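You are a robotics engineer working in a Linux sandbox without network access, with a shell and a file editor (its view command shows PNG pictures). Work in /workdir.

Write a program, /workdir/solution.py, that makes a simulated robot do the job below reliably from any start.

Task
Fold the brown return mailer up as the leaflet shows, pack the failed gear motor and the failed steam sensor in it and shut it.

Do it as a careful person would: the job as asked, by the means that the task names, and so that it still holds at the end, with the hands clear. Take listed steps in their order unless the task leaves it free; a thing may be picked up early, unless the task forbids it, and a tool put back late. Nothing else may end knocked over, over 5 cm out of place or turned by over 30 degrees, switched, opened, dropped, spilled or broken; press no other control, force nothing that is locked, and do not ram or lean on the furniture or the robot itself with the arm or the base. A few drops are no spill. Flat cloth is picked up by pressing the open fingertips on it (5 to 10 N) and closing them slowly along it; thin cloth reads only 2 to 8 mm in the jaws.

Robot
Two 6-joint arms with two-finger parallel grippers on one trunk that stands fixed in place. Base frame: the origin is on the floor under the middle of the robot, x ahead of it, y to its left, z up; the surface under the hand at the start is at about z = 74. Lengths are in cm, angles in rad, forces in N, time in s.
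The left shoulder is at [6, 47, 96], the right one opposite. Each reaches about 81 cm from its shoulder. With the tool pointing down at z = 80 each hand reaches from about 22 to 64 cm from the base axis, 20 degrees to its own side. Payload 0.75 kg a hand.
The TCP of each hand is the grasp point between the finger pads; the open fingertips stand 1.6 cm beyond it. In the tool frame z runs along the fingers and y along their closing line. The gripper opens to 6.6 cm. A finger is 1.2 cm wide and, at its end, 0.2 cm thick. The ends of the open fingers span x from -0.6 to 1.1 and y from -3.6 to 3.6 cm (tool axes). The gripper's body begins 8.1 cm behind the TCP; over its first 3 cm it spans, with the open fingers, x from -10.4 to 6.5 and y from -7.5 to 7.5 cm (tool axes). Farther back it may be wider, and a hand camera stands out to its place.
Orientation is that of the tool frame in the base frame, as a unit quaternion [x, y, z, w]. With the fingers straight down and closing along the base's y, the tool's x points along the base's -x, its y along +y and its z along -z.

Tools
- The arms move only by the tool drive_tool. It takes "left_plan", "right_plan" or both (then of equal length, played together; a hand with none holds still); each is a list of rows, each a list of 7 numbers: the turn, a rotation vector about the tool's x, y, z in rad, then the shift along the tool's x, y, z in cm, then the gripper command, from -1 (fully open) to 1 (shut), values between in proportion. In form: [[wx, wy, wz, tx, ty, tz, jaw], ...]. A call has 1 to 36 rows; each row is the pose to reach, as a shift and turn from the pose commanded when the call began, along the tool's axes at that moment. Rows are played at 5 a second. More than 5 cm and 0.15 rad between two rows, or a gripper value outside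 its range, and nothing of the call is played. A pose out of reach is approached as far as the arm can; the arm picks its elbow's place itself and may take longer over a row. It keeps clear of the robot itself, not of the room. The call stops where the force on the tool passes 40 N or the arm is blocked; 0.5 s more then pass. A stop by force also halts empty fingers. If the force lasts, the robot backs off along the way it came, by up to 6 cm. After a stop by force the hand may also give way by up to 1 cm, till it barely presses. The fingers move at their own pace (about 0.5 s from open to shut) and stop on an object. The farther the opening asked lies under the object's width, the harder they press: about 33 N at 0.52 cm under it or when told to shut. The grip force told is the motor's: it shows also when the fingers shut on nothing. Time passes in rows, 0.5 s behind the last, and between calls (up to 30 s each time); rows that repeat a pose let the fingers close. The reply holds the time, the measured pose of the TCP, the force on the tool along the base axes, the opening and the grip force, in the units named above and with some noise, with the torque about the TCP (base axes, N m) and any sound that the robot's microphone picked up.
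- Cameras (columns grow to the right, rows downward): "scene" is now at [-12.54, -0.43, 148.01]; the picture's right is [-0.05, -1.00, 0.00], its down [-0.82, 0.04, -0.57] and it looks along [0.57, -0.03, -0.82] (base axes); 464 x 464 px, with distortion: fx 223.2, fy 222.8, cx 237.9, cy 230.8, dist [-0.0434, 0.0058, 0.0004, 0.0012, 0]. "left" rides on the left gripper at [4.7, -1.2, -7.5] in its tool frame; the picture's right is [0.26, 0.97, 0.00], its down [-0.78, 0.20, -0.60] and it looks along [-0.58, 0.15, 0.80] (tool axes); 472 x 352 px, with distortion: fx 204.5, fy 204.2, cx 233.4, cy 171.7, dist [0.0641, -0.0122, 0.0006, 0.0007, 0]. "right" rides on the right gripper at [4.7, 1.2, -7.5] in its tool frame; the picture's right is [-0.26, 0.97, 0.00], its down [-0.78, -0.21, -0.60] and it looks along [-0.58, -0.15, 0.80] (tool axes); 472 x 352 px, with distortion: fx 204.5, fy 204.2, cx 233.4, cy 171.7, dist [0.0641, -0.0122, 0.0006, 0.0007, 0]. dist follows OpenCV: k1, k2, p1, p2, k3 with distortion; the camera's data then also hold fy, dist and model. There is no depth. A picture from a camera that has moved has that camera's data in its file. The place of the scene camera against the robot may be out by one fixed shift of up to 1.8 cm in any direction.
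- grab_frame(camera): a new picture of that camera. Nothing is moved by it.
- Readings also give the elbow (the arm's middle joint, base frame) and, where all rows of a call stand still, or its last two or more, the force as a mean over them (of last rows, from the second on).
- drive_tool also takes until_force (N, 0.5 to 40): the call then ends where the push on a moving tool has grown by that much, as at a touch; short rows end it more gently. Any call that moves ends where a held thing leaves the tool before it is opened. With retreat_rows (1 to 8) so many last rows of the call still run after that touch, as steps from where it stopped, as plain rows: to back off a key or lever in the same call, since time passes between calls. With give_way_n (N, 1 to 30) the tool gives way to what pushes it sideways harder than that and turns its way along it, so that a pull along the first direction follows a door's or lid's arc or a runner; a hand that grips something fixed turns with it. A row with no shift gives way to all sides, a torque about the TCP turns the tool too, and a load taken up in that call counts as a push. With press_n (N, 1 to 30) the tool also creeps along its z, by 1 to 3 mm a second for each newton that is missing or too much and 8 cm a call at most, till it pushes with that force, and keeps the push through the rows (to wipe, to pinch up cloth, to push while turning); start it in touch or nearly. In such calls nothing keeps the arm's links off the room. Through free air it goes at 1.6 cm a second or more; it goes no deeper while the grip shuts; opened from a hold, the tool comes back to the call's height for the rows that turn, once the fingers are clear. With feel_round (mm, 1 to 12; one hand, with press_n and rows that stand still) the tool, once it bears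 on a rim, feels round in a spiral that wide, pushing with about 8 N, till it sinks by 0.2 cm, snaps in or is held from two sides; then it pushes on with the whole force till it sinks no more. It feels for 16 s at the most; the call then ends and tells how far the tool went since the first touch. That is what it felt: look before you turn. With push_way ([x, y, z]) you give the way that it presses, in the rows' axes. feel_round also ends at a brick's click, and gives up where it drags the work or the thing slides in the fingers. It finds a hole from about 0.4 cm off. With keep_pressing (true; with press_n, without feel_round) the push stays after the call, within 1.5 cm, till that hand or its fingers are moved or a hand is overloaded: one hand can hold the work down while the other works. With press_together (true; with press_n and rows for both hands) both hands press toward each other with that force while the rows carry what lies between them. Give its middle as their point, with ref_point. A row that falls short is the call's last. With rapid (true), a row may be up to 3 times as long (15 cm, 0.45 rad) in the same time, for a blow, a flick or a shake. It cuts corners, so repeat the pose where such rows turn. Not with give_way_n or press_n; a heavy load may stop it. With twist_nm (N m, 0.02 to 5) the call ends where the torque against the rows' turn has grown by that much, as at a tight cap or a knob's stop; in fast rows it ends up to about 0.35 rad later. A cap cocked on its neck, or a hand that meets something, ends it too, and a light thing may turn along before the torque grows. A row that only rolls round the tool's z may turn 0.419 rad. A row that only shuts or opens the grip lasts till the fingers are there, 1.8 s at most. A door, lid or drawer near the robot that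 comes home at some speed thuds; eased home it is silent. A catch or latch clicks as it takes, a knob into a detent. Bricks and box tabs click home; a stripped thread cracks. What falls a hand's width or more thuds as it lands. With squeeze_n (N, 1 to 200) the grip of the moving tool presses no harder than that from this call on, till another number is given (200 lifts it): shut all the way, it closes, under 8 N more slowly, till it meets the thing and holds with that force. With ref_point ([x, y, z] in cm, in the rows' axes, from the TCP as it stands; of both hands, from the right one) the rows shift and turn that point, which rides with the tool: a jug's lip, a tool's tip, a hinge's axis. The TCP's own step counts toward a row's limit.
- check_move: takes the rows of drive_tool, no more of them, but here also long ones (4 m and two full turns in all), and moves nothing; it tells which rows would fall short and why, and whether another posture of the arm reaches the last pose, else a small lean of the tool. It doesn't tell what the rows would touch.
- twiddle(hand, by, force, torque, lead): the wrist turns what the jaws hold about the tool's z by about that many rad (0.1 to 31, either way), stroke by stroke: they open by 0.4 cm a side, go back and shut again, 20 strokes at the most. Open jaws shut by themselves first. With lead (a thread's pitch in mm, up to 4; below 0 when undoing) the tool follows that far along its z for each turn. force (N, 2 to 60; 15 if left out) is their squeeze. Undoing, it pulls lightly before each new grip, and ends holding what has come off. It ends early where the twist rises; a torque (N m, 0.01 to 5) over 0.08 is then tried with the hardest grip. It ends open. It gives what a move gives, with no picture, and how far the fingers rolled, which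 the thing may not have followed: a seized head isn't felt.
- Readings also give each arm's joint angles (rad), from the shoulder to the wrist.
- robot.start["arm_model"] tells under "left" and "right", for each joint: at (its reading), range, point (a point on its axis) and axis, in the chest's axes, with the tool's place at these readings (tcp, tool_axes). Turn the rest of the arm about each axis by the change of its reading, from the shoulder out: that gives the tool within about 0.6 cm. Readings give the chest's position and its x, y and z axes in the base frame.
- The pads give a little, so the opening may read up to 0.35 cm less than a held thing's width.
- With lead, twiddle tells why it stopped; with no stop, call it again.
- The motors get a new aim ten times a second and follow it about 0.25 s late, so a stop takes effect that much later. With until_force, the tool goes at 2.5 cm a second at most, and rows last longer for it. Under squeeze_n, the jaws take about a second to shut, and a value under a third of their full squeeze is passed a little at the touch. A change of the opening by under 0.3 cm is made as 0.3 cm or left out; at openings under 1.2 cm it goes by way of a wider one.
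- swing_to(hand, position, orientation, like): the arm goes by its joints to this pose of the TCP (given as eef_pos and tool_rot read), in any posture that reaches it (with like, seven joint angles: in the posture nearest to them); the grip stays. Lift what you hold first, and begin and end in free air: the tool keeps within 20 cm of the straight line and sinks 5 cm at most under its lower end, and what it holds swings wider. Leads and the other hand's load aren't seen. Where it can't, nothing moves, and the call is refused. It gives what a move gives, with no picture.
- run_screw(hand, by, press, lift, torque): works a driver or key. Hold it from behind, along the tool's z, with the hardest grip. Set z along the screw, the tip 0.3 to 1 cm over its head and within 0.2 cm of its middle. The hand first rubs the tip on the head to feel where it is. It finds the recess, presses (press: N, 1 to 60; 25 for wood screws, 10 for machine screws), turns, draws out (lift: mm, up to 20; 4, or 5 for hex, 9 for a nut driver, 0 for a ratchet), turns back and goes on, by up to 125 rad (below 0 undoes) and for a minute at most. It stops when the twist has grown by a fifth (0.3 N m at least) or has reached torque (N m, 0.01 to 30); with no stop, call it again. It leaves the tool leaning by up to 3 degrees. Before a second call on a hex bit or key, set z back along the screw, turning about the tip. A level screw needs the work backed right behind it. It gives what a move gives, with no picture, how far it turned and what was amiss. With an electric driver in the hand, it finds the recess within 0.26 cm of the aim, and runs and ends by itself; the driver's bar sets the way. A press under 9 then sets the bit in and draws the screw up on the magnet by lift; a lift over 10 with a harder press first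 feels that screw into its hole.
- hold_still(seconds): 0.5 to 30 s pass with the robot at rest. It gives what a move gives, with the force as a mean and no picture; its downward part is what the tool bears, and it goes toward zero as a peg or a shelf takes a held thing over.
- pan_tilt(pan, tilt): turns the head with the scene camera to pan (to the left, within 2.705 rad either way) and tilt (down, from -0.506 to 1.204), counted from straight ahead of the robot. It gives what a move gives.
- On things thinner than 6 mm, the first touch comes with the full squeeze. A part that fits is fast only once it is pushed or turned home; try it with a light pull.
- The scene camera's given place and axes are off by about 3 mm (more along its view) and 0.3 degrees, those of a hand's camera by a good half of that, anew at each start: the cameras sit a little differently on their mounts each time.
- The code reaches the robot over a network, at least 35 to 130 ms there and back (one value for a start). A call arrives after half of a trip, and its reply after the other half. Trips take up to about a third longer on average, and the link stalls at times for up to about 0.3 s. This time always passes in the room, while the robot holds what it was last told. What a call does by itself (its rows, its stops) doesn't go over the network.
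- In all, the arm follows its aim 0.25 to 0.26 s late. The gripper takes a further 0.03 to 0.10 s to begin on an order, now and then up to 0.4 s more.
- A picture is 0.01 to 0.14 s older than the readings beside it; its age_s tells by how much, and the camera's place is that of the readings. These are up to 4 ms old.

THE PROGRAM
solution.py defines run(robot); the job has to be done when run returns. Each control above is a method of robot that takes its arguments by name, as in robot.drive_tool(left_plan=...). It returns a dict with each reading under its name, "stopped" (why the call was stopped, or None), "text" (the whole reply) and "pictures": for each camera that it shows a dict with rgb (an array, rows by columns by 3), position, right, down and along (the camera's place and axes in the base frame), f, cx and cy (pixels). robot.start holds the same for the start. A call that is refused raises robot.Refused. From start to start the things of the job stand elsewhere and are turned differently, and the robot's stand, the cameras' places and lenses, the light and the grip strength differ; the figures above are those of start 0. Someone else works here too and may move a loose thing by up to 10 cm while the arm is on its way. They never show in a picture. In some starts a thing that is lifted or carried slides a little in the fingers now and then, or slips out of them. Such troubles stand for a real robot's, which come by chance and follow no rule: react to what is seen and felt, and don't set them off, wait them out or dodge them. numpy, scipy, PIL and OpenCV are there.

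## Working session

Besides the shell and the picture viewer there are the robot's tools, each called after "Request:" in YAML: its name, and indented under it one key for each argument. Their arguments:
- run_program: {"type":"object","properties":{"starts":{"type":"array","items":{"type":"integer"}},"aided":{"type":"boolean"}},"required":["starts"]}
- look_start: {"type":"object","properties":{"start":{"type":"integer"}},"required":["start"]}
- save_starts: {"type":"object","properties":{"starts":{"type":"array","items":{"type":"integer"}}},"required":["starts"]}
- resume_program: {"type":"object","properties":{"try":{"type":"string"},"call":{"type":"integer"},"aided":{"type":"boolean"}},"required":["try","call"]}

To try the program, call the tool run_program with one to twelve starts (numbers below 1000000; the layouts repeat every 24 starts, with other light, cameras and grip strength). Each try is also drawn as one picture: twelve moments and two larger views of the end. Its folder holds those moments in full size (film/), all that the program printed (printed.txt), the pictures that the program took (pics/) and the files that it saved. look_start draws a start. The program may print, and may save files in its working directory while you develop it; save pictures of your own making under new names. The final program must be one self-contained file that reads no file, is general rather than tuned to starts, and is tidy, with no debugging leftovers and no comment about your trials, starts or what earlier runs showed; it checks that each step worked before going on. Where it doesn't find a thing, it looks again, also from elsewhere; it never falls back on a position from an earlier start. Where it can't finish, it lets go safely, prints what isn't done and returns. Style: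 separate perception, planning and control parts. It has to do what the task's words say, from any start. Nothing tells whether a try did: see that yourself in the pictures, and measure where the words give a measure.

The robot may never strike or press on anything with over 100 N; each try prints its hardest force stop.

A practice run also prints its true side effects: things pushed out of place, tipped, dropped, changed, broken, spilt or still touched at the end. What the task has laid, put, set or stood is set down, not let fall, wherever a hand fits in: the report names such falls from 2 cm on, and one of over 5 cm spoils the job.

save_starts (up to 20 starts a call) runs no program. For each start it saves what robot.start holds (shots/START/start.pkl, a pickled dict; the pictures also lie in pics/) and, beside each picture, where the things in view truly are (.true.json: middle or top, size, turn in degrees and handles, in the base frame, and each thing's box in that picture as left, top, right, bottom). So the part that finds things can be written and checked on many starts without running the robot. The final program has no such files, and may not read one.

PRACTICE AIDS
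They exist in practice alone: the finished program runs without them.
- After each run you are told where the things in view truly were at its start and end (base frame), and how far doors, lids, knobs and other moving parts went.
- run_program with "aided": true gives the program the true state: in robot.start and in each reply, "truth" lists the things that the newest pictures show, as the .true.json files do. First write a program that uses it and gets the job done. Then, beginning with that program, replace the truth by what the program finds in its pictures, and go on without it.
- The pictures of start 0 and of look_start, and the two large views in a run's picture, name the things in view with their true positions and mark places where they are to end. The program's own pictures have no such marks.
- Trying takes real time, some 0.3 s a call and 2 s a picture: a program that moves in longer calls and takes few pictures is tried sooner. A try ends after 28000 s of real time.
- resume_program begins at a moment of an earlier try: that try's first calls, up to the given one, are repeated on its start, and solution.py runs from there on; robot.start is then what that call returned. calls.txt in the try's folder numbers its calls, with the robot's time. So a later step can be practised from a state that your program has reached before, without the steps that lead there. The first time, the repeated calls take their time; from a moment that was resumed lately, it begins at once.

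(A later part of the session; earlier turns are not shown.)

```bash
cd /workdir; cat > dev/tr <<'E'
#!/bin/bash
# tr RUN [lines before]: the lines before each trouble
for d in $(ls -d /workdir/runs/$1 /workdir/runs/$1_start* 2>/dev/null); do if grep -q "## Could\|## Trace" $d/log.txt; then echo "--- $d"; grep -v "withdraw:[0-9]*<recover\|park:[0-9]*<withdraw" $d/log.txt | grep -B${2:-6} -m${M:-9} "## Could\|## Trace" | sed 's/<[a-z_]*:[0-9]*//' | cut -c1-${W:-200}; fi; done
E
chmod +x dev/tr; M=1 dev/tr 086_start24 8; dev/tr 086_start27 9;  dev/tr 086_start30 10; dev/tr 086_start31 6
```

```text
--- /workdir/runs/086_start24
=== 15 shut the lid (resume call 361) t=500
[363] LOOK fold_flap:455 l 0.1s ag[0.98] d[ 0.03  0.13 -0.03] 0.2  
[365] 504s reach fold_flap:458 | l [0.1 9.8 19.2] e[-0. -0. 0.1] F[-9 12 1] w6.51 | box[35.9, 1.2, 74.2] -2 t0
[366] 508s move fold_flap:465 | l [0.4 3.6 14.1] e[0.4 0.1 0.4] F[3 -5 12] w4.51 | r [5. 4.5 11.2] e[0.1 0.5 -0. ] F[-1 4 12] w0.45 | box[36.1, 1.3, 74.2] -3 t0 L=4 T=116 motor[36.2, 3.3, 75.3] -78 t0
[367] 510s move fold_flap:466 | l [0.5 3.1 14.3] e[0.6 0.9 1. ] F[7 -4 2] w3.15 | r [5. 4.5 11.2] e[0.1 0.5 -0. ] F[2 -2 8] w0.45 | box[36.6, 1.5, 74.1] -7 t0 T=114 motor[36.8, 3.5, 75.2] -81 t0 senso
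[368] 511s move release:80 | r [5. 4.5 11.2] e[0.1 0.5 -0. ] F[4 0 2] w0.45 |
  !! 369 release:81 ['stopped in row 3 (left hand): the held thing left the tool; the commanded pose is now the measured one']
[369] 512s move release:81 | r [5.7 2.5 10.9] e[0. 0. 0.] F[2 -2 2] w5.49 | rw=104
## Could not shut the lid: stopped in row 3 (left hand): the held thing left the tool; the commanded pose is now the measured one.
--- /workdir/runs/086_start27
[30] 29s reach park:35 | r [18.3 0.4 17.7] e[0.3 0.2 -0.3] F[6 0 0] w6.59 |
PLAN plan_grasp 0.5s [90, -177, 125]
[31] 31s swing pick:361 | r [19.2 19.7 13.9] e[0. 0. 0.] F[6 -3 0] w6.59 |
[32] 31s reach pick:364 | r [18.7 20.1 11.3] e[-0.1 0.1 -0.2] F[0 1 2] w6.59 |
[33] PART steam sensor right d[ 0.08 -0.21] -0
[34] 33s reach pick:364 | r [17.6 21.6 4.5] e[-0. -0. 0.] F[6 -3 2] w6.59 |
[35] PART steam sensor right d[-0.01 -0.06] -1
[37] 35s reach pick:372 | r [17.8 21.7 0.4] e[0.2 -0. -0.2] F[1 0 -1] w6.59 | sensor[52.3, -28.7, 74.9] -4 t0
[38] 36s move pick:373 | r [17.7 21.7 0.4] e[0.1 -0. -0.2] F[-4 2 -1] w0.0 |
## Could not move the steam sensor out of the way: the steam sensor is not in the jaws.
--
[102] 137s move fold_back_wall:217 | l [2.3 -5.3 4.3] e[0.4 -0.3 -0.6] F[-3 1 -5] w0.18 | box[34.3, 3.2, 74.5] 20 t1
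[103] 140s move fold_back_wall:219 | l [2.5 -5. 5.1] e[0. -0.4 -0.2] F[3 -6 1] w0.18 | r [18.6 -0.2 18.6] e[0.4 -0.1 0.6] F[-5 3 0] w6.55 | box[34.7, -3.2, 75.1] -24 t5 F=81
[105] 142s reach fold_back_wall:220 | l [2.2 -5.1 8.7] e[-0. 0.1 0. ] F[-4 7 -3] w0.18 | box[35.1, -3.3, 77.7] -26 t10 F=74
[107] LOOK fold_back_wall:224 r 0.1s ag[0.95] d[-0.09 -0.09 -0.03] 0.5 lfe=0/-6 rfe=-2/-6 
[108] 145s swing fold_back_wall:227 | r [16.5 8.2 8.9] e[0. 0. 0.] F[3 -4 2] w6.55 | box[35.1, -3.4, 77.8] -26 t10
[109] 146s reach fold_back_wall:228 | r [14.3 10.3 5.5] e[0. 0.2 -0.3] F[4 -2 3] w6.55 |
[111] LOOK fold_back_wall:229 r 0.1s ag[0.9] d[ 0.12 -0.19 -0.54] 0.7 lfe=0/-6 rfe=-2/-6 
  !! 112 fold_back_wall:231 ['stopped in row 8 (right hand): the force on the tool passed its limit at 40 N (the readings are from after the stop); the commanded pose is now the measured one']
[112] 149s reach fold_back_wall:231 | r [9.8 10.1 2. ] e[0. 0. 0.] F[-4 2 -1] w5.0 | box[35.1, -3.3, 77.8] -26 t10
## Could not fold the back wall up: stopped in row 8 (right hand): the force on the tool passed its limit at 40 N (the readings are from after the stop); the commanded pose is now the measured one.
--- /workdir/runs/086_start30
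[258] 358s move bear:71 | r [5.8 5.7 6.9] e[0. 0.3 0.1] F[1 -2 17] w0.2 | box[35.9, 0.8, 74.7] -2 t6 L=2
[260] LOOK roll_side_wall:317 l 0.1s ag[0.98, 0.98] d[-0.04 -0.03 -0.19] -0.5 rt=79/83 
[261] 362s move raise_side_wall:273 | l [23.1 -0.8 12.3] e[0.2 0. 0.3] F[0 1 4] w0.0 | box[35.9, 0.8, 74.7] -2 t7
[262] 364s move raise_side_wall:274 | l [24.2 -0.5 6.4] e[0.1 0.1 0.4] F[0 1 3] w0.0 | r [5. 4.9 9.5] e[0.3 -0.3 -0.8] F[-2 3 -5] w0.41 | box[36.0, -0.3, 75.8] -1 t6 L=-2
[264] 365s reach raise_side_wall:275 | l [22.7 -0.4 1.5] e[-0.1 0.1 0.1] F[1 -2 4] w0.0 | r [5. 5.5 10.3] e[0. -0.1 -0. ] F[-3 7 -5] w0.2 | box[35.6, 0.0, 77.0] -2 t6
[265] 367s move raise_side_wall:277 | l [20.7 -0.3 1.2] e[0.5 0.3 -0.1] F[5 -3 2] w0.0 | box[36.0, -0.4, 76.9] -1 t6
[266] 370s move raise_side_wall:278 | l [18.4 -0.7 2.5] e[-0.1 -0.1 -0.1] F[-2 5 -5] w0.0 | r [5.6 5.5 7.5] e[-0.1 0.4 0.7] F[4 -3 5] w0.2 | box[36.0, 0.6, 74.7] -1 t4 lo=2
[267] 370s move bear:71 | r [5.6 5.5 7.1] e[-0. 0.3 0.3] F[2 -3 15] w0.2 | box[36.0, 0.7, 74.4] -2 t3
[268] 374s move raise_side_wall:280 | l [8.7 -1. 9.1] e[0.1 0. -0.1] F[4 -4 3] w0.0 | box[36.0, 0.7, 74.5] -2 t4
[269] LOOK raise_side_wall:283  0.1s ag[0.99, 0.98] d[ 0.31  0.05 -0.29] 0.8 F=78/88 rfe=83/89 rt=79/83 
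## Could not roll the left side wall in: the left side wall did not come up.
--- /workdir/runs/086_start31
PLAN plan_grasp 0.9s [90, 55, 55]
[27] 26s swing pick:361 | l [28.8 -13.5 13.5] e[-0. 0. 0.] F[1 8 0] w6.6 |
[29] 27s reach pick:364 | l [29.1 -13.1 11.5] e[0.1 0.1 -0. ] F[0 -1 2] w6.6 |
[30] PART gear motor left d[-0.07 -0.22] 45
[31] 29s reach pick:364 | l [26.2 -13.5 4.5] e[0.2 -0.1 0. ] F[0 1 1] w6.6 | motor[33.5, 28.0, 74.9] -145 t0
[32] PART gear motor left None
## Could not move the gear motor out of the way: the gear motor is no longer where it was.
```

```bash
cd /workdir; for d in runs/086_start*; do echo "-- $d"; grep -E "fold_back_wall:(224|229|231)|close_on:42<fold_back" $d/log.txt | sed 's/<[a-z_]*:[0-9]*//; s/fold_back_wall//' | cut -c1-110; done
```

```text
-- runs/086_start24
[107] LOOK :224 r 0.1s ag[0.95] d[-0.18 -0.03 -0.21] 0.4 lfe=0/-6 rfe=-2/-6 box[34.2, -3.0, 78.0] -26 t10
[111] LOOK :229 r 0.1s ag[0.9] d[-0.18 -0.06 -0.1 ] 0.3 lfe=0/-6 rfe=-1/-6 
[113] 152s reach :231 | r [8.5 8.2 2.9] e[-0.1 0. -0.1] F[1 1 -2] w4.97 | box[34.3, -3.1, 78.3] -25 t11 rbe=3
[114] 153s move close_on:42 | r [8.5 8. 2.9] e[-0.2 -0.1 -0.1] F[0 1 0] w0.17 | box[34.4, -3.1, 78.2] -25 t13 
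-- runs/086_start25
[107] LOOK :224 r 0.1s ag[0.95] d[-0.13  0.03 -0.06] -0.3 lfe=0/-6 rfe=-2/-6 box[34.9, -2.5, 78.2] -25 t11
[112] LOOK :229 r 0.1s ag[0.9] d[-0.13 -0.06 -0.26] -0.3 lfe=0/-6 rfe=-1/-6 box[34.9, -2.4, 78.3] -25 t11
[114] 155s reach :231 | r [8.5 8.2 2.8] e[-0. -0. -0.1] F[2 -2 2] w4.98 | box[35.0, -2.4, 78.3] -25 t11 rbe=2
[115] 156s move close_on:42 | r [8.7 8.1 2.9] e[-0.2 -0. -0. ] F[3 -3 2] w0.2 | box[35.1, -2.2, 78.1] -24 t14 
-- runs/086_start27
[107] LOOK :224 r 0.1s ag[0.95] d[-0.09 -0.09 -0.03] 0.5 lfe=0/-6 rfe=-2/-6 
[111] LOOK :229 r 0.1s ag[0.9] d[ 0.12 -0.19 -0.54] 0.7 lfe=0/-6 rfe=-2/-6 
  !! 112 :231 ['stopped in row 8 (right hand): the force on the tool passed its limit at 40 N (the readings ar
[112] 149s reach :231 | r [9.8 10.1 2. ] e[0. 0. 0.] F[-4 2 -1] w5.0 | box[35.1, -3.3, 77.8] -26 t10
[136] LOOK :224 r 0.1s ag[0.94] d[-0.12 -0.1   0.  ] 0.5 lfe=0/-6 rfe=-2/-6 
[140] LOOK :229 r 0.1s ag[0.9] d[ 0.06 -0.29 -0.46] 0.5 lfe=0/-6 rfe=-2/-6 
[141] 178s reach :231 | r [8.5 8.7 3. ] e[0. -0. -0.1] F[4 -2 3] w5.03 |
[142] 179s move close_on:42 | r [8.7 8.6 3. ] e[-0.1 0. -0.1] F[4 -3 3] w0.18 | box[35.0, -3.6, 78.3] -25 t13 
-- runs/086_start28
[100] LOOK :224 r 0.1s ag[0.91] d[-0.29  0.15 -0.41] -0.0 lfe=0/-7 rfe=-2/-7 box[34.7, -3.3, 78.2] -26 t11
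[104] LOOK :229 r 0.1s ag[0.86] d[-0.21 -0.03 -0.32] 0.7 lfe=0/-7 rfe=-0/-7 
[105] 143s reach :231 | r [8.7 8.4 2.8] e[0.1 0.2 -0.1] F[4 -2 3] w5.01 | box[34.8, -3.3, 78.4] -26 t11 rbe=2
[106] 144s move close_on:42 | r [8.6 8.3 2.8] e[-0.1 0.1 -0. ] F[4 -3 5] w0.18 | box[34.9, -3.2, 78.2] -26 t14
-- runs/086_start30
[105] LOOK :224 l 0.1s ag[0.88] d[-0.13 -0.   -0.2 ] 0.1 rfe=0/-4 
[109] LOOK :229 l 0.1s ag[0.8] d[ 0.01 -0.04 -0.37] 0.3 rfe=0/-4 
[111] 149s reach :231 | l [8.3 8.4 2.6] e[-0.1 0. -0.2] F[-1 1 -2] w5.0 |
[112] 150s move close_on:42 | l [8.4 8.3 2.6] e[-0.1 -0.1 -0.2] F[0 1 0] w0.2 | box[34.7, 3.2, 78.0] 26 t14 F=
-- runs/086_start31
[120] LOOK :224 r 0.1s ag[0.87] d[-0.17  0.01 -0.18] 0.1 lfe=0/-7 rfe=-2/-7 box[34.7, -2.8, 78.4] -26 t11
[124] LOOK :229 r 0.1s ag[0.87] d[-0.   -0.1  -0.29] -0.1 lfe=0/-7 rfe=-0/-7 
[125] 159s reach :231 | r [8.6 8.5 3.1] e[0.1 0.1 -0. ] F[5 -3 3] w5.02 | box[34.8, -2.9, 78.6] -26 t11
[126] 160s move close_on:42 | r [8.7 8.3 3. ] e[-0.1 0. -0.1] F[5 -4 4] w0.2 | box[34.9, -2.8, 78.4] -25 t15 F
-- runs/086_start35
[107] LOOK :224 r 0.1s ag[0.87] d[-0.07 -0.07 -0.11] 0.6 lfe=0/-4 rfe=-0/-4 
[112] LOOK :229 r 0.1s ag[0.86] d[-0.08 -0.13 -0.27] 0.6 lfe=0/-4 
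[113] 157s reach :231 | r [8.7 8.3 2.9] e[0. 0.1 0. ] F[4 -3 4] w5.04 | box[34.4, -3.5, 78.4] -26 t11
[114] 158s move close_on:42 | r [8.8 8.1 2.8] e[-0.2 0.1 0. ] F[5 -3 4] w0.21 | box[34.5, -3.3, 78.1] -25 t15 
-- runs/086_start37
[94] LOOK :224 l 0.1s ag[0.91] d[-0.1  -0.01 -0.17] -0.1 lfe=-1/-4 rfe=0/-4 box[34.7, 2.6, 78.0] 26 t10
[98] LOOK :229 l 0.1s ag[0.84] d[ 0.04  0.06 -0.25] 0.0 lfe=-0/-4 rfe=0/-4 
[99] 146s reach :231 | l [8.6 8.5 2.7] e[0.1 0.1 -0.1] F[4 -2 3] w5.07 | box[34.7, 2.7, 78.2] 25 t11
[100] 147s move close_on:42 | l [8.7 8.4 2.6] e[-0.1 0.1 -0.1] F[4 -3 4] w0.17 | box[34.9, 2.5, 77.9] 25 t15 F
```

```bash
cd /workdir && ls . src dev && wc -l src/*.py && cat dev/build && cat src/a_base.py src/b_model.py
```

```text
.:
dev
pics
runs
shots
solution.py
src
start0
tmp

dev:
__pycache__
build
clr.py
ctl.py
dall
dry.py
dry2.py
drypatch.py
ed.py
ev.py
fit0.py
fit1.py
fit2.py
geo2.py
h2.py
hx.py
ik.py
lg
lg2
lib.py
model.py
mont.py
ops.py
pre
rect.py
rp.py
sn.py
srch.py
stub
t1.py
tr
viz.py
x.py
xs

src:
__pycache__
a_base.py
b_model.py
c_see.py
d_plan.py
e_ctl.py
f_job.py
  107 src/a_base.py
  167 src/b_model.py
  373 src/c_see.py
  339 src/d_plan.py
  177 src/e_ctl.py
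  553 src/f_job.py
 1716 total
#!/usr/bin/env python3
import glob,sys
parts=[]
for f in sorted(glob.glob('/workdir/src/[a-f]_*.py')):
    t=''.join(l for l in open(f) if not l.rstrip().endswith('#dev'))
    parts.append(t.strip('\n'))
out='\n\n\n'.join(parts)+'\n'
open(sys.argv[1] if len(sys.argv)>1 else '/workdir/solution.py','w').write(out)
compile(out,'solution.py','exec')
print(len(out.split('\n')),'lines; long:',[i+1 for i,l in enumerate(out.split('\n')) if len(l)>120])
"""Folds the return mailer up, packs the failed gear motor and steam sensor in it, and shuts it.

The parts of this file: geometry, models of the mailer and the robot, perception, planning, control, and the job.
Lengths are in cm and forces in N; angles are in degrees unless they are joint angles or rotation vectors.
"""
from dataclasses import dataclass, field, replace
from functools import partial

import cv2
import numpy as np
from scipy.spatial.transform import Rotation

LEFT, RIGHT = "left", "right"
SIDE = {LEFT: -1, RIGHT: 1}
OTHER = {LEFT: RIGHT, RIGHT: LEFT}
FULL_OPENING = 6.6
TIP_AHEAD = 1.6
TABLE = 74.0
UP = np.array([0.0, 0.0, 1.0])
DOWN = -UP


class Trouble(Exception):
    """An attempt at a step has failed."""


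def require(condition, trouble):
    if not condition:
        raise Trouble(trouble)


# ---------------------------------------------------------------------------------------------------------------------
# Geometry
# ---------------------------------------------------------------------------------------------------------------------

def vec(*values):
    return np.array(values, float)


def unit(v):
    return np.asarray(v, float) / np.linalg.norm(v, axis=-1, keepdims=True)


def sind(degrees):
    return np.sin(np.radians(degrees))


def cosd(degrees):
    return np.cos(np.radians(degrees))


def wrapped(degrees, period=360):
    return (degrees + period / 2) % period - period / 2


def cross_matrix(v):
    return np.array([[0, -v[2], v[1]], [v[2], 0, -v[0]], [-v[1], v[0], 0]])


def from_rotvec(v):
    angle = np.linalg.norm(v)
    if angle < 1e-12:
        return np.eye(3)
    k = cross_matrix(v / angle)
    return np.eye(3) + np.sin(angle) * k + (1 - np.cos(angle)) * k @ k


def rotvec(matrix):
    return Rotation.from_matrix(matrix).as_rotvec()


def turn(axis, degrees):
    return from_rotvec(unit(axis) * np.radians(degrees))


def corners(*spans):
    return np.array([(x, y, z) for x in spans[0] for y in spans[1] for z in spans[2]], float)


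@dataclass
class Goal:
    """A pose of the TCP in the base frame, the opening of the jaws, and the force that the tool exerts there."""
    p: np.ndarray
    R: np.ndarray
    opening: float
    force: np.ndarray = field(default_factory=lambda: np.zeros(3))

    def shifted(self, by):
        return replace(self, p=self.p + by)

    def backed(self, by):
        return self.shifted(-by * self.R[:, 2])

    def opened(self, opening):
        return replace(self, opening=opening)

    def pushing(self, force):
        return replace(self, force=force)

    @property
    def tip(self):
        return self.p + TIP_AHEAD * self.R[:, 2]


def between(a, b, share):
    return Goal(a.p + (b.p - a.p) * share, a.R @ from_rotvec(rotvec(a.R.T @ b.R) * share),
                a.opening + (b.opening - a.opening) * share, a.force + (b.force - a.force) * share)
from a_base import *  #dev


# ---------------------------------------------------------------------------------------------------------------------
# Models. The mailer's frame has its origin under the middle of the floor panel, X to the right and Y towards the lid.
# ---------------------------------------------------------------------------------------------------------------------

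CARD = 0.3
MID = CARD / 2


def both_sides(half):
    return [(-x, y) for x, y in half[::-1]] + half


def build_panels():
    """Each panel of the flat blank: its parent, a point on its crease, the crease's direction, its outline."""
    panels = {
        "floor": (None, None, None, both_sides([(8.33, -4.9), (8.33, 4.9)])),
        "front": ("floor", (0, -4.9), (-1, 0), both_sides([(8, -4.9), (8, -10.7)])),
        "back": ("floor", (0, 4.9), (1, 0), both_sides([(8, 4.9), (8, 10.68)])),
        "lid": ("back", (0, 10.68), (1, 0), both_sides([(7.2, 10.68), (7.2, 20.18)])),
        "flap": ("lid", (0, 20.18), (1, 0), both_sides([(6.7, 20.18), (6.65, 23.4), (6.2, 24.5), (5, 25.3)])),
    }
    ear = [(8, 5.4), (12.4, 5.4), (12.4, 8.9), (10, 10.3), (8, 10.5)]
    wing = [(7.2, 11), (8.3, 11.25), (9.2, 11.75), (10.1, 12.5), (11.1, 13.65), (12, 15), (12, 17.8), (7.2, 19.5)]
    for hand, side in SIDE.items():
        for name, parent, outline in [
                ("front ear", "front", [(x, -y) for x, y in ear]),
                ("back ear", "back", ear),
                ("wing", "lid", wing),
                ("outer", "floor", [(8.33, -5), (14.14, -5), (14.14, 5), (8.33, 5)]),
                ("top", hand + " outer", [(14.14, -4.65), (14.81, -4.65), (14.81, 4.65), (14.14, 4.65)]),
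                ("inner", hand + " top", [(14.81, -4.6), (20.35, -4.35), (20.35, 4.35), (14.81, 4.6)])]:
            outline = [(side * x, y) for x, y in outline]
            panels[f"{hand} {name}"] = (parent, (outline[0][0], 0), (0, -side), outline)
    return panels


PANELS = build_panels()
CREASES = list(PANELS)[1:]


@dataclass
class Mailer:
    """The pose of the floor panel, and how far each crease is folded."""
    origin: np.ndarray
    axes: np.ndarray
    angles: dict = field(default_factory=lambda: dict.fromkeys(CREASES, 0.0))

    @property
    def heading(self):
        """By how much the lid's direction is turned to the left from straight ahead."""
        return wrapped(np.degrees(np.arctan2(self.axes[1, 0], self.axes[0, 0])) + 90)

    def placed(self, x, y, heading):
        return replace(self, origin=vec(x, y, TABLE), axes=turn(UP, heading - 90))

    def moved(self, shift, degrees=0.0):
        return replace(self, origin=self.origin + shift, axes=turn(UP, degrees) @ self.axes)

    def levelled(self):
        return self.placed(*self.origin[:2], self.heading)

    def folded(self, changes):
        return replace(self, angles={**self.angles, **changes})

    def frames(self):
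        """The motion (turn, shift) that takes each panel from the flat blank to its place in the base frame."""
        frames = {"floor": (self.axes, self.origin)}
        for name in CREASES:
            parent, point, direction, _ = PANELS[name]
            R0, t0 = frames[parent]
            R = R0 @ from_rotvec(vec(*direction, 0) * np.radians(self.angles[name]))
            frames[name] = (R, t0 + (R0 - R) @ vec(*point, MID))
        return frames


@dataclass(frozen=True)
class Part:
    """A thing to pack, and the X of its place in the box."""
    name: str
    length: float
    width: float
    height: float
    blue: bool
    place: float

    @property
    def oblong(self):
        return self.length > self.width


PARTS = [Part("gear motor", 4.9, 4.9, 1.9, False, -2.0), Part("steam sensor", 5.4, 2.8, 1.8, True, 3.1)]

FINGER = np.vstack([corners((-0.6, 1.1), (0, 0.25), [1.6]), corners((-2.7, 3.2), (0, 2.8), (-4.7, -7.5))])
HAND_BODY = [corners((-2.3, 2.5), (-7.7, 7.7), (-10.2, -7.5)), corners((4, 6.5), (-2, 2), (-9.3, -7)),
             corners((-10.8, 2), (-2.2, 2.2), (-14, -9.8)), corners((-2.8, 2.8), (-2.8, 2.8), (-23, -10))]


def finger_hulls(pose):
    return [pose.p + ((FINGER + (0, pose.opening / 2, 0)) * (1, side, 1)) @ pose.R.T for side in (-1, 1)]


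def body_hulls(pose):
    return [pose.p + block @ pose.R.T for block in HAND_BODY]


class Kinematics:
    """The six moving joints of one arm."""
    JOINTS = [0, 1, 3, 4, 5, 6]

    def __init__(self, model, chest):
        self.home = np.array(model["at"])[self.JOINTS]
        self.range = np.array(model["range"])[self.JOINTS]
        self.points = np.array(model["point"])[self.JOINTS] + chest
        self.axes = np.array([unit(model["axis"][j]) for j in self.JOINTS])
        self.tcp = np.array(model["tcp"]) + chest
        self.tool = Rotation.from_matrix(np.array(model["tool_axes"]).T).as_matrix()

    def joints(self, q):
        """A point on each joint's axis, the axes, and the pose of the TCP."""
        R, t, points, axes = np.eye(3), np.zeros(3), [], []
        for point, axis, angle in zip(self.points, self.axes, q - self.home):
            points.append(R @ point + t)
            axes.append(R @ axis)
            R = R @ from_rotvec(axis * angle)
            t = points[-1] - R @ point
        return np.array(points), np.array(axes), R @ self.tcp + t, R @ self.tool

    def chain(self, q):
        """The pose of the TCP and its Jacobian."""
        points, axes, p, R = self.joints(q)
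        return p, R, np.vstack([np.cross(axes, p - points).T, axes.T])

    def link_hulls(self, q):
        points, block = self.joints(q)[0], corners(*[(-4, 4)] * 3)
        return [np.vstack([points[a] + block, points[b] + block]) for a, b in ((1, 2), (2, 3), (3, 4))]

    def solve(self, p, R, q):
        """Joint angles near q for a pose, and by how much they miss it."""
        weight = vec(1, 1, 1, 20, 20, 20)
        for _ in range(60):
            p0, R0, J = self.chain(q)
            miss = weight * np.r_[p - p0, rotvec(R @ R0.T)]
            if np.linalg.norm(miss) < 0.01:
                break
            J = weight[:, None] * J
            step = np.linalg.solve(J.T @ J + 0.5 * np.eye(6), J.T @ miss)
            q = np.clip(q + step * min(1, 0.3 / np.abs(step).max()), *self.range.T)
        return q, np.linalg.norm(miss)

    def posture(self, goal, flipped):
        """Joint angles for a pose, with the elbow up and the wrist bent the usual way or flipped."""
        heading = np.arctan2(*(goal.p - self.points[0])[1::-1]) * self.axes[0, 2]
        for twist in (0, -1.5, 1.5):
            for roll in (0, -2, 2):
                q, miss = self.solve(goal.p, goal.R, vec(heading, 0.5, 1.5, twist, -1 if flipped else 1, roll))
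                if miss < 0.1 and (q[4] < 0) == flipped:
                    return q
        raise Trouble(f"no posture of the arm reaches {goal.p.round(1)}")

    def displacement(self, q, change):
        """The rigid motion (turn, shift) of the tool when the joints change."""
        (p0, R0), (p1, R1) = self.joints(q)[2:], self.joints(q + change)[2:]
        D = R1 @ R0.T
        return D, p1 - D @ p0
```

```bash
cd /workdir && cat src/c_see.py
```

```text
from b_model import *  #dev


# ---------------------------------------------------------------------------------------------------------------------
# Perception
# ---------------------------------------------------------------------------------------------------------------------

GAMMA = 1.6
CARD_WARMTH = 0.365
CAMERA_ERRORS = {
    "scene": vec(1, 1, 1, 0.005, 0.005, 0.005),
    LEFT: vec(*[0.03] * 6, *[0.15] * 3, *[0.003] * 3),
    RIGHT: vec(*[0.03] * 6, *[0.15] * 3, *[0.003] * 3),
}


class Outline:
    """Points round every panel of the flat blank, with the edge's direction and the creases that carry each point."""

    def __init__(self):
        points, tangents, self.slices = [], [], {}
        for name, panel in PANELS.items():
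            first, outline = len(points), np.c_[panel[3], np.zeros(len(panel[3]))]
            for a, b in zip(outline, np.roll(outline, -1, axis=0)):
                count = int(np.linalg.norm(b - a) / 0.5) + 1
                points += list(np.linspace(a, b, count, endpoint=False))
                tangents += [unit(b - a) * (k > 0) for k in range(count)]
            self.slices[name] = slice(first, len(points))
        self.points, self.tangents = np.array(points), np.array(tangents)
        x, y = self.points[:, 0], self.points[:, 1]
        notch, tabs = (abs(x) < 1.3) & (y < -10.5), (abs(x) > 20) & (abs(y) < 1.2)
        self.straight = self.tangents.any(axis=1) & ~notch & ~tabs
        self.carried = np.zeros((len(points), len(CREASES)), bool)
        for name, part in self.slices.items():
            while name != "floor":
                self.carried[part, CREASES.index(name)] = True
                name = PANELS[name][0]

    def place(self, frames):
        """The points on the card's two faces, and the tangents, in the base frame."""
        faces, tangents = np.zeros((2, *self.points.shape)), np.zeros_like(self.points)
        for name, part in self.slices.items():
            R, t = frames[name]
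            faces[0, part] = self.points[part] @ R.T + t
            faces[1, part] = faces[0, part] + CARD * R[:, 2]
            tangents[part] = self.tangents[part] @ R.T
        return faces, tangents


OUTLINE = Outline()


def sample(image, pixels):
    """Values of an image at a 2-D array of pixel positions; 0 outside the image."""
    return cv2.remap(image, pixels.astype(np.float32), None, cv2.INTER_LINEAR)


def colour_cast(warmth):
    """The warmth of the grey table: the value for which most pixels show either the table or the card."""
    counts = np.convolve(np.histogram(warmth, 72, (-0.08, -0.08 + 2 * CARD_WARMTH))[0], np.ones(5), "same")
    return np.float32(-0.08 + (np.argmax(counts[:36] + counts[36:]) + 0.5) * CARD_WARMTH / 36)


class View:
    """A picture with the true pose of its camera, and which pixels show card, the background or the robot."""

    def __init__(self, camera, picture, arms, errors):
        self.camera = camera
        self.focal, self.centre = vec(picture["f"], picture["fy"]), vec(picture["cx"], picture["cy"])
        self.distortion = vec(*picture["dist"])
        self.given = (vec(*picture["position"]), np.column_stack([picture[k] for k in ("right", "down", "along")]))
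        self.carrier = (arms[camera].kin, arms[camera].q) if camera in arms else None
        self.place(errors[camera])

        self.shape, hulls = picture["rgb"].shape[:2], []
        for name, arm in arms.items():
            pose = arm.pose().opened(arm.width)
            hulls += finger_hulls(pose) + ([] if name == camera else body_hulls(pose) + arm.kin.link_hulls(arm.q))
        margin = np.ones((5, 5) if camera == "scene" else (11, 11))
        self.clear = 1 - cv2.dilate(self.fill([self.project(hull) for hull in hulls]), margin)

        rgb = cv2.GaussianBlur((np.float32(picture["rgb"]) + 2) ** GAMMA, (0, 0), 0.7)
        yellow, blue = rgb[..., :2].mean(axis=2), rgb[..., 2]
        self.light, warmth = yellow ** (1 / GAMMA), np.log(yellow / blue) / GAMMA
        cast = colour_cast(warmth[(self.clear > 0) & (self.light > 35)])
        self.warmth, self.brown = warmth - cast, yellow - np.exp(cast * GAMMA) * blue
        self.card = self.clear * np.clip((self.warmth - CARD_WARMTH / 2) / 0.08, -1, 1)

    def place(self, error, wobble=np.zeros(6)):
        """Sets the pose from the camera's fixed errors and this picture's own; notes how it depends on the first."""
        position, axes = self.given
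        R, self.by_error = np.eye(3), np.eye(6)
        if self.carrier:
            kin, q = self.carrier
            D, t = kin.displacement(q, error[:6])
            position, axes = D @ position + t, D @ axes
            p, R, J = kin.chain(q + error[:6])
            J[:3] -= cross_matrix(position - p) @ J[3:]
            self.by_error = np.hstack([J, np.kron(np.eye(2), R)])
        self.position = position + R @ error[-6:-3] + wobble[:3]
        self.axes = from_rotvec(R @ error[-3:] + wobble[3:]) @ axes

    def project(self, points):
        """Pixel positions; points behind the camera land far outside the picture."""
        local = (points - self.position) @ self.axes
        flat = local[..., :2] / np.maximum(local[..., 2:], 0.3)
        k1, k2, p1, p2, _ = self.distortion
        x, y = np.moveaxis(np.clip(flat, -1.5, 1.5), -1, 0)
        r = np.minimum(x * x + y * y, 2.5)
        skew = np.stack([2 * p1 * x * y + p2 * (r + 2 * x * x), p1 * (r + 2 * y * y) + 2 * p2 * x * y], axis=-1)
        return self.centre + self.focal * (flat * (1 + k1 * r + k2 * r * r)[..., None] + skew)

    def on_plane(self, pixels, height):
        """The points at this height that the pixels show."""
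        matrix = np.array([[self.focal[0], 0, self.centre[0]], [0, self.focal[1], self.centre[1]], [0, 0, 1]])
        flat = cv2.undistortPoints(np.float64(pixels).reshape(-1, 1, 2), matrix, self.distortion).reshape(-1, 2)
        rays = np.c_[flat, np.ones(len(flat))] @ self.axes.T
        return self.position + rays * (height - self.position[2]) / rays[:, 2:]

    def fill(self, groups, zoom=1):
        """A mask of the convex hulls of groups of pixel positions."""
        mask = np.zeros(np.multiply(self.shape, zoom), np.uint8)
        for pixels in groups:
            fixed = np.round(np.clip(pixels.reshape(-1, 2), -9000, 9000) * zoom * 16).astype(np.int32)
            cv2.fillConvexPoly(mask, cv2.convexHull(fixed), 1, shift=4)
        return mask.astype(np.float32)

    def silhouette(self, faces, zoom=1):
        pixels = self.project(faces)
        return self.fill([pixels[:, part] for part in OUTLINE.slices.values()], zoom)

    def rim(self, faces, tangents):
        """The outline points that lie in plain sight on the silhouette: their indices, places, pixels and normals."""
        pixels = self.project(faces)
        along = self.project(faces[0] + 0.05 * tangents) - pixels[0]
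        normals = unit(along[:, ::-1] * (1, -1) + 1e-9)
        for part in OUTLINE.slices.values():
            outward = pixels[0, part] - pixels[0, part].mean(axis=0)
            normals[part] *= np.sign((normals[part] * outward).sum(axis=1, keepdims=True))
        outer = ((pixels * normals).sum(axis=2).argmax(axis=0), np.arange(len(normals)))
        points, pixels = faces[outer], pixels[outer]
        probes = pixels[:, None] + normals[:, None] * vec(-2, 1.2, 2.2, 3.2)[:, None]
        covered = sample(self.silhouette(faces, zoom=2), 2 * probes) > 0.5
        good = OUTLINE.straight & covered[:, 0] & ~covered[:, 1:].any(axis=1)
        good &= (sample(self.clear, probes) > 0.99).all(axis=1) & ((points - self.position) @ self.axes[:, 2] > 4)
        good &= np.linalg.norm(along, axis=1) > 0.02
        return np.flatnonzero(good), points[good], pixels[good], normals[good]

    def edge_offsets(self, pixels, normals, radius):
        """How far out along each normal the card ends, and whether such an end was found."""
        steps = np.arange(-radius - 3, radius + 3.01, 0.5)
        probes = pixels[:, None] + normals[:, None] * steps[:, None]
        sums = np.cumsum(sample(self.card, probes), axis=1)
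        contrast = (sums[:, 5:-7] - sums[:, :-12] - sums[:, 11:-1] + sums[:, 6:-6]) / 5
        best = (contrast - 0.5 * abs(steps[6:-6]) / radius).argmax(axis=1)
        rows, window = np.arange(len(best))[:, None], best[:, None] + 6 + np.arange(-4, 5)
        brown = sample(self.brown, probes)
        drop = np.maximum(brown[rows, window - 1] - brown[rows, window + 1], 1e-3) ** 3
        return (drop * steps[window]).sum(axis=1) / drop.sum(axis=1), contrast[rows[:, 0], best] > 1.2

    def sensitivity(self, points, normals):
        """Pixels along each normal for each cm that the point moves along the base axes."""
        local = (points - self.position) @ self.axes
        across = normals * self.focal / local[:, 2:]
        return np.c_[across, -(across * local[:, :2]).sum(axis=1) / local[:, 2]] @ self.axes.T


def doubt(shift=1.0, heading=5.0, lift=0.03, tilt=0.2, creases=None):
    """Standard deviations for a fit: the floor's shift and turn, then the creases' angles."""
    angles = {**dict.fromkeys(CREASES, 1.0), **(creases or {})}
    return np.r_[shift, shift, lift, np.radians([tilt, tilt, heading, *angles.values()])]


FLAT = doubt(10, 20, 0.01, 0.01, dict.fromkeys(CREASES, 0.01))


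def adjusted(mailer, change):
    angles = {name: mailer.angles[name] + np.degrees(by) for name, by in zip(CREASES, change[6:])}
    return Mailer(mailer.origin + change[:3], from_rotvec(change[3:6]) @ mailer.axes, angles)


def fit(views, expected, spread, errors, reaches=(1.5, 1.0, 0.7, 0.5, 0.4), calibrate=False):
    """Fits the mailer's silhouette to the views, searching so many cm round it in turn; to calibrate, the errors too.

    Returns the mailer, the share of the silhouette that agrees with the pictures, and the standard deviations left.
    """
    blocks = {"mailer": spread}
    for view in views:
        blocks[view] = np.repeat((0.03, 0.0003) if view.camera == "scene" else (0.08, 0.003), 3)
    if calibrate:
        blocks.update(CAMERA_ERRORS)
    ends = np.cumsum([len(block) for block in blocks.values()])
    slots = {key: slice(end - len(block), end) for (key, block), end in zip(blocks.items(), ends)}
    stiffness, x = np.concatenate(list(blocks.values())) ** -2.0, np.zeros(ends[-1])

    for reach in reaches:
        mailer = adjusted(expected, x[slots["mailer"]])
        frames = mailer.frames()
        faces, tangents = OUTLINE.place(frames)
        hinges = np.array([frames[name][0] @ vec(*PANELS[name][2], 0) for name in CREASES])
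        pivots = np.array([frames[name][0] @ vec(*PANELS[name][1], MID) + frames[name][1] for name in CREASES])
        rows, misses, noises, count = [np.zeros((0, len(x)))], [[]], [[]], 1
        for view in views:
            view.place(x[slots[view.camera]] if calibrate else errors[view.camera], x[slots[view]])
            index, points, pixels, normals = view.rim(faces, tangents)
            if not len(index):
                continue
            g = view.sensitivity(points, normals)
            scale = np.linalg.norm(g, axis=1)
            offsets, found = view.edge_offsets(pixels, normals, int(np.clip(reach * np.median(scale), 2, 40)))
            row = np.zeros((len(index), len(x)))
            by_crease = np.cross(points, g) @ hinges.T - g @ np.cross(hinges, pivots).T
            row[:, slots["mailer"]] = np.c_[g, np.cross(points - mailer.origin, g), by_crease * OUTLINE.carried[index]]
            row[:, slots[view]] = -np.c_[g, np.cross(points - view.position, g)]
            if calibrate:
                row[:, slots[view.camera]] = row[:, slots[view]] @ view.by_error
            rows.append((row / scale[:, None])[found])
            misses.append((offsets / scale)[found])
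            noises.append(np.hypot(0.25 / scale, 0.06)[found])
            count += len(index)
        J, miss, noise = np.vstack(rows), np.concatenate(misses), np.concatenate(noises)
        step = np.zeros(len(x))
        for width in vec(1, 0.7, 0.5, 0.4) * reach:
            weight = 0.2 / noise ** 2 / (1 + ((miss - J @ step) / np.hypot(width, noise)) ** 2) ** 2
            information = J.T @ (J * weight[:, None]) + np.diag(stiffness)
            step = np.linalg.solve(information, J.T @ (weight * miss) - stiffness * x)
        x += step

    if calibrate:
        errors.update({camera: x[slots[camera]] for camera in CAMERA_ERRORS})
    agreement = np.count_nonzero(abs(miss - J @ step) < 3 * noise) / count
    left = np.sqrt(np.diag(np.linalg.inv(information)))[slots["mailer"]]
    return adjusted(expected, x[slots["mailer"]]), agreement, left


def search_place(view, mailer, reach, turns):
    """The place on the table, up to so many cm and these turns away, where the mailer best covers the card seen."""
    def best_shift(guess, radius):
        mask = view.silhouette(OUTLINE.place(guess.frames())[0])
        template = 2 * mask - cv2.dilate(mask, np.ones((7, 7)))
        x, y, w, h = cv2.boundingRect(np.uint8(template != 0))
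        if min(w, h) < 10:
            return -1, guess
        area = np.pad(view.card, radius)[y:y + h + 2 * radius, x:x + w + 2 * radius]
        scores = cv2.matchTemplate(area, template[y:y + h, x:x + w], cv2.TM_CCORR) / abs(template).sum()
        _, score, _, at = cv2.minMaxLoc(scores)
        origin = view.on_plane(view.project(guess.origin) + at - radius, guess.origin[2])[0]
        return score, replace(guess, origin=origin)

    radius = int(reach * view.focal[0] / np.linalg.norm(mailer.origin - view.position))
    rough = [best_shift(mailer.moved(0, by), radius)[1] for by in turns]
    return max((best_shift(guess, 6) for guess in rough), key=lambda found: found[0])[1]


def search_angles(views, mailer, options):
    """Of several sets of crease angles, the one with which the mailer best covers the card seen."""
    def cover(guess):
        faces = OUTLINE.place(guess.frames())[0]
        return sum((view.silhouette(faces) * view.card).sum() * ((view.position - guess.origin) ** 2).sum()
                   for view in views)

    return max((mailer.folded(angles) for angles in options), key=cover)


def find_part(view, part, near, reach):
    """The middle of a part that lies within reach of a point, and the heading of its length; None if it is not seen."""
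    cell = 0.25 if view.camera == "scene" else 0.1
    steps = np.arange(-reach - 6, reach + 6, cell)
    grid = np.stack(np.meshgrid(near[0] + steps, near[1] + steps, [TABLE + part.height / 2], indexing="ij"), axis=-1)
    grid = grid[:, :, 0]
    clear, light, warmth = (sample(image, view.project(grid)) for image in (view.clear, view.light, view.warmth))
    clear = clear > 0.99
    plain = clear & (abs(warmth) < 0.12)
    if np.count_nonzero(plain) < 100:
        return None
    pale = (light > 1.45 * np.percentile(light[plain], 40)) & (warmth < 0.12)
    blue = warmth < -0.3
    disc = cv2.getStructuringElement(cv2.MORPH_ELLIPSE, (int(0.7 / cell) | 1,) * 2)
    mask = cv2.morphologyEx(np.uint8((pale | blue) & clear), cv2.MORPH_CLOSE, disc)
    mask = cv2.morphologyEx(mask, cv2.MORPH_OPEN, disc)
    found = []
    for contour in cv2.findContours(mask, cv2.RETR_EXTERNAL, cv2.CHAIN_APPROX_NONE)[0]:
        blob = cv2.fillConvexPoly(np.zeros_like(mask), cv2.convexHull(contour), 1)
        inside = blob > 0
        points = grid[inside]
        spreads, ways = np.linalg.eigh(np.cov(points[:, :2].T))
        width, length = 3.7 * np.sqrt(spreads)
        middle = points.mean(axis=0)
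        distance = np.linalg.norm(middle[:2] - near[:2])
        if (-0.7 < width - part.width < 2.0 and -0.9 < length - part.length < 2.2 and distance < reach
                and (blue[inside].mean() > 0.15) == part.blue and clear[cv2.dilate(blob, np.ones((3, 3))) > 0].all()):
            found.append((distance, middle, np.degrees(np.arctan2(ways[1, 1], ways[0, 1]))))
    return min(found, key=lambda candidate: candidate[0])[1:] if found else None


def lies_in_box(view, mailer, part):
    """Whether something that is not card covers the part's place on the floor of the box."""
    x, y = np.meshgrid(np.linspace(-0.3, 0.3, 9) * part.width + part.place, np.linspace(-0.3, 0.3, 9) * part.length)
    pixels = view.project(mailer.origin + np.dstack([x, y, np.full_like(x, CARD + part.height)]) @ mailer.axes.T)
    card = sample(view.card, pixels)[sample(view.clear, pixels) > 0.99]
    return len(card) > 10 and np.mean(card < 0) > 0.4


class Eyes:
    """Takes pictures and keeps track of the mailer and the parts."""
    AGREEMENT = 0.6

    def __init__(self, hands):
        self.hands = hands
        self.errors = {camera: np.zeros(len(spread)) for camera, spread in CAMERA_ERRORS.items()}
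        self.mailer = Mailer(vec(0, 0, 0), np.eye(3)).placed(42, 0, 0)
        self.usual = dict(self.mailer.angles)
        self.scene = None

    def view(self, camera):
        picture = self.hands.call("grab_frame", camera=camera)["pictures"][camera]
        view = View(camera, picture, self.hands.arms, self.errors)
        if camera == "scene":
            self.scene = view
        return view

    def expect(self, angles):
        """Notes the angles at which creases are expected from now on."""
        self.usual.update(angles)
        self.mailer = self.mailer.folded(angles)

    def find_blank(self):
        view = self.view("scene")
        guess = search_place(view, self.mailer, 24, range(-180, 180, 6))
        blank, agreement, _ = fit([view], guess, FLAT, dict(self.errors), calibrate=True)
        require(agreement > self.AGREEMENT, "the flat mailer is not to be seen")
        self.mailer = blank.levelled().folded(self.usual)

    def calibrate(self, views):
        """Finds the arms' and cameras' fixed errors from many views of the flat blank."""
        errors = dict(self.errors)
        blank, agreement, _ = fit(views, self.mailer, FLAT, errors, calibrate=True,
                                  reaches=(3, 3, 2.5, 2, 1.5, 1, 0.7, 0.5, 0.4, 0.3))
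        require(agreement > self.AGREEMENT, "the views of the flat mailer do not agree")
        self.mailer, self.errors = blank.levelled().folded(self.usual), errors
        for name, arm in self.hands.arms.items():
            arm.offset = errors[name][:6]
            arm.rebase()

    def sight(self, hand):
        """The mailer as one hand's camera alone sees it: a frame in which that arm's remaining errors cancel."""
        expected = self.mailer.levelled().folded(self.usual)
        seen, agreement, _ = fit([self.view(hand)], expected, doubt(0.7, 3, 0.7, 1, self.crease_doubts()), self.errors)
        require(agreement > 0.5, "the mailer is no longer where it was")
        return seen

    def crease_doubts(self):
        return {name: 2 if angle == 0 else 5 for name, angle in self.usual.items()}

    def look(self, cameras, unknown=(), aloft=False):
        """Measures the mailer. Unknown lists sets of crease angles to try where the usual ones may not hold."""
        views = [self.view(camera) for camera in ("scene", *cameras)]
        creases = {**self.crease_doubts(), **{name: 25 for angles in unknown for name in angles}}
        spread = doubt(3, 10, *((0.8, 4) if aloft else (0.1, 1)), creases)
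        base = (self.mailer if aloft else self.mailer.levelled()).folded(self.usual)
        best = (0, None)
        for reach, turns in ((0, ()), (4, range(-12, 13, 4)), (15, range(-48, 49, 4))):
            guess = search_place(views[0], base, reach, turns) if reach else base
            if unknown:
                guess = fit(views, guess, spread, self.errors, reaches=(1.5, 1.0))[0].folded(self.usual)
                guess = search_angles(views, guess, unknown)
            mailer, agreement, _ = fit(views, guess, spread, self.errors)
            best = max(best, (agreement, mailer), key=lambda found: found[0])
            if agreement > 0.8:
                break
        require(best[0] > self.AGREEMENT, "the mailer does not look as it should")
        self.mailer = best[1]
        return self.mailer
```

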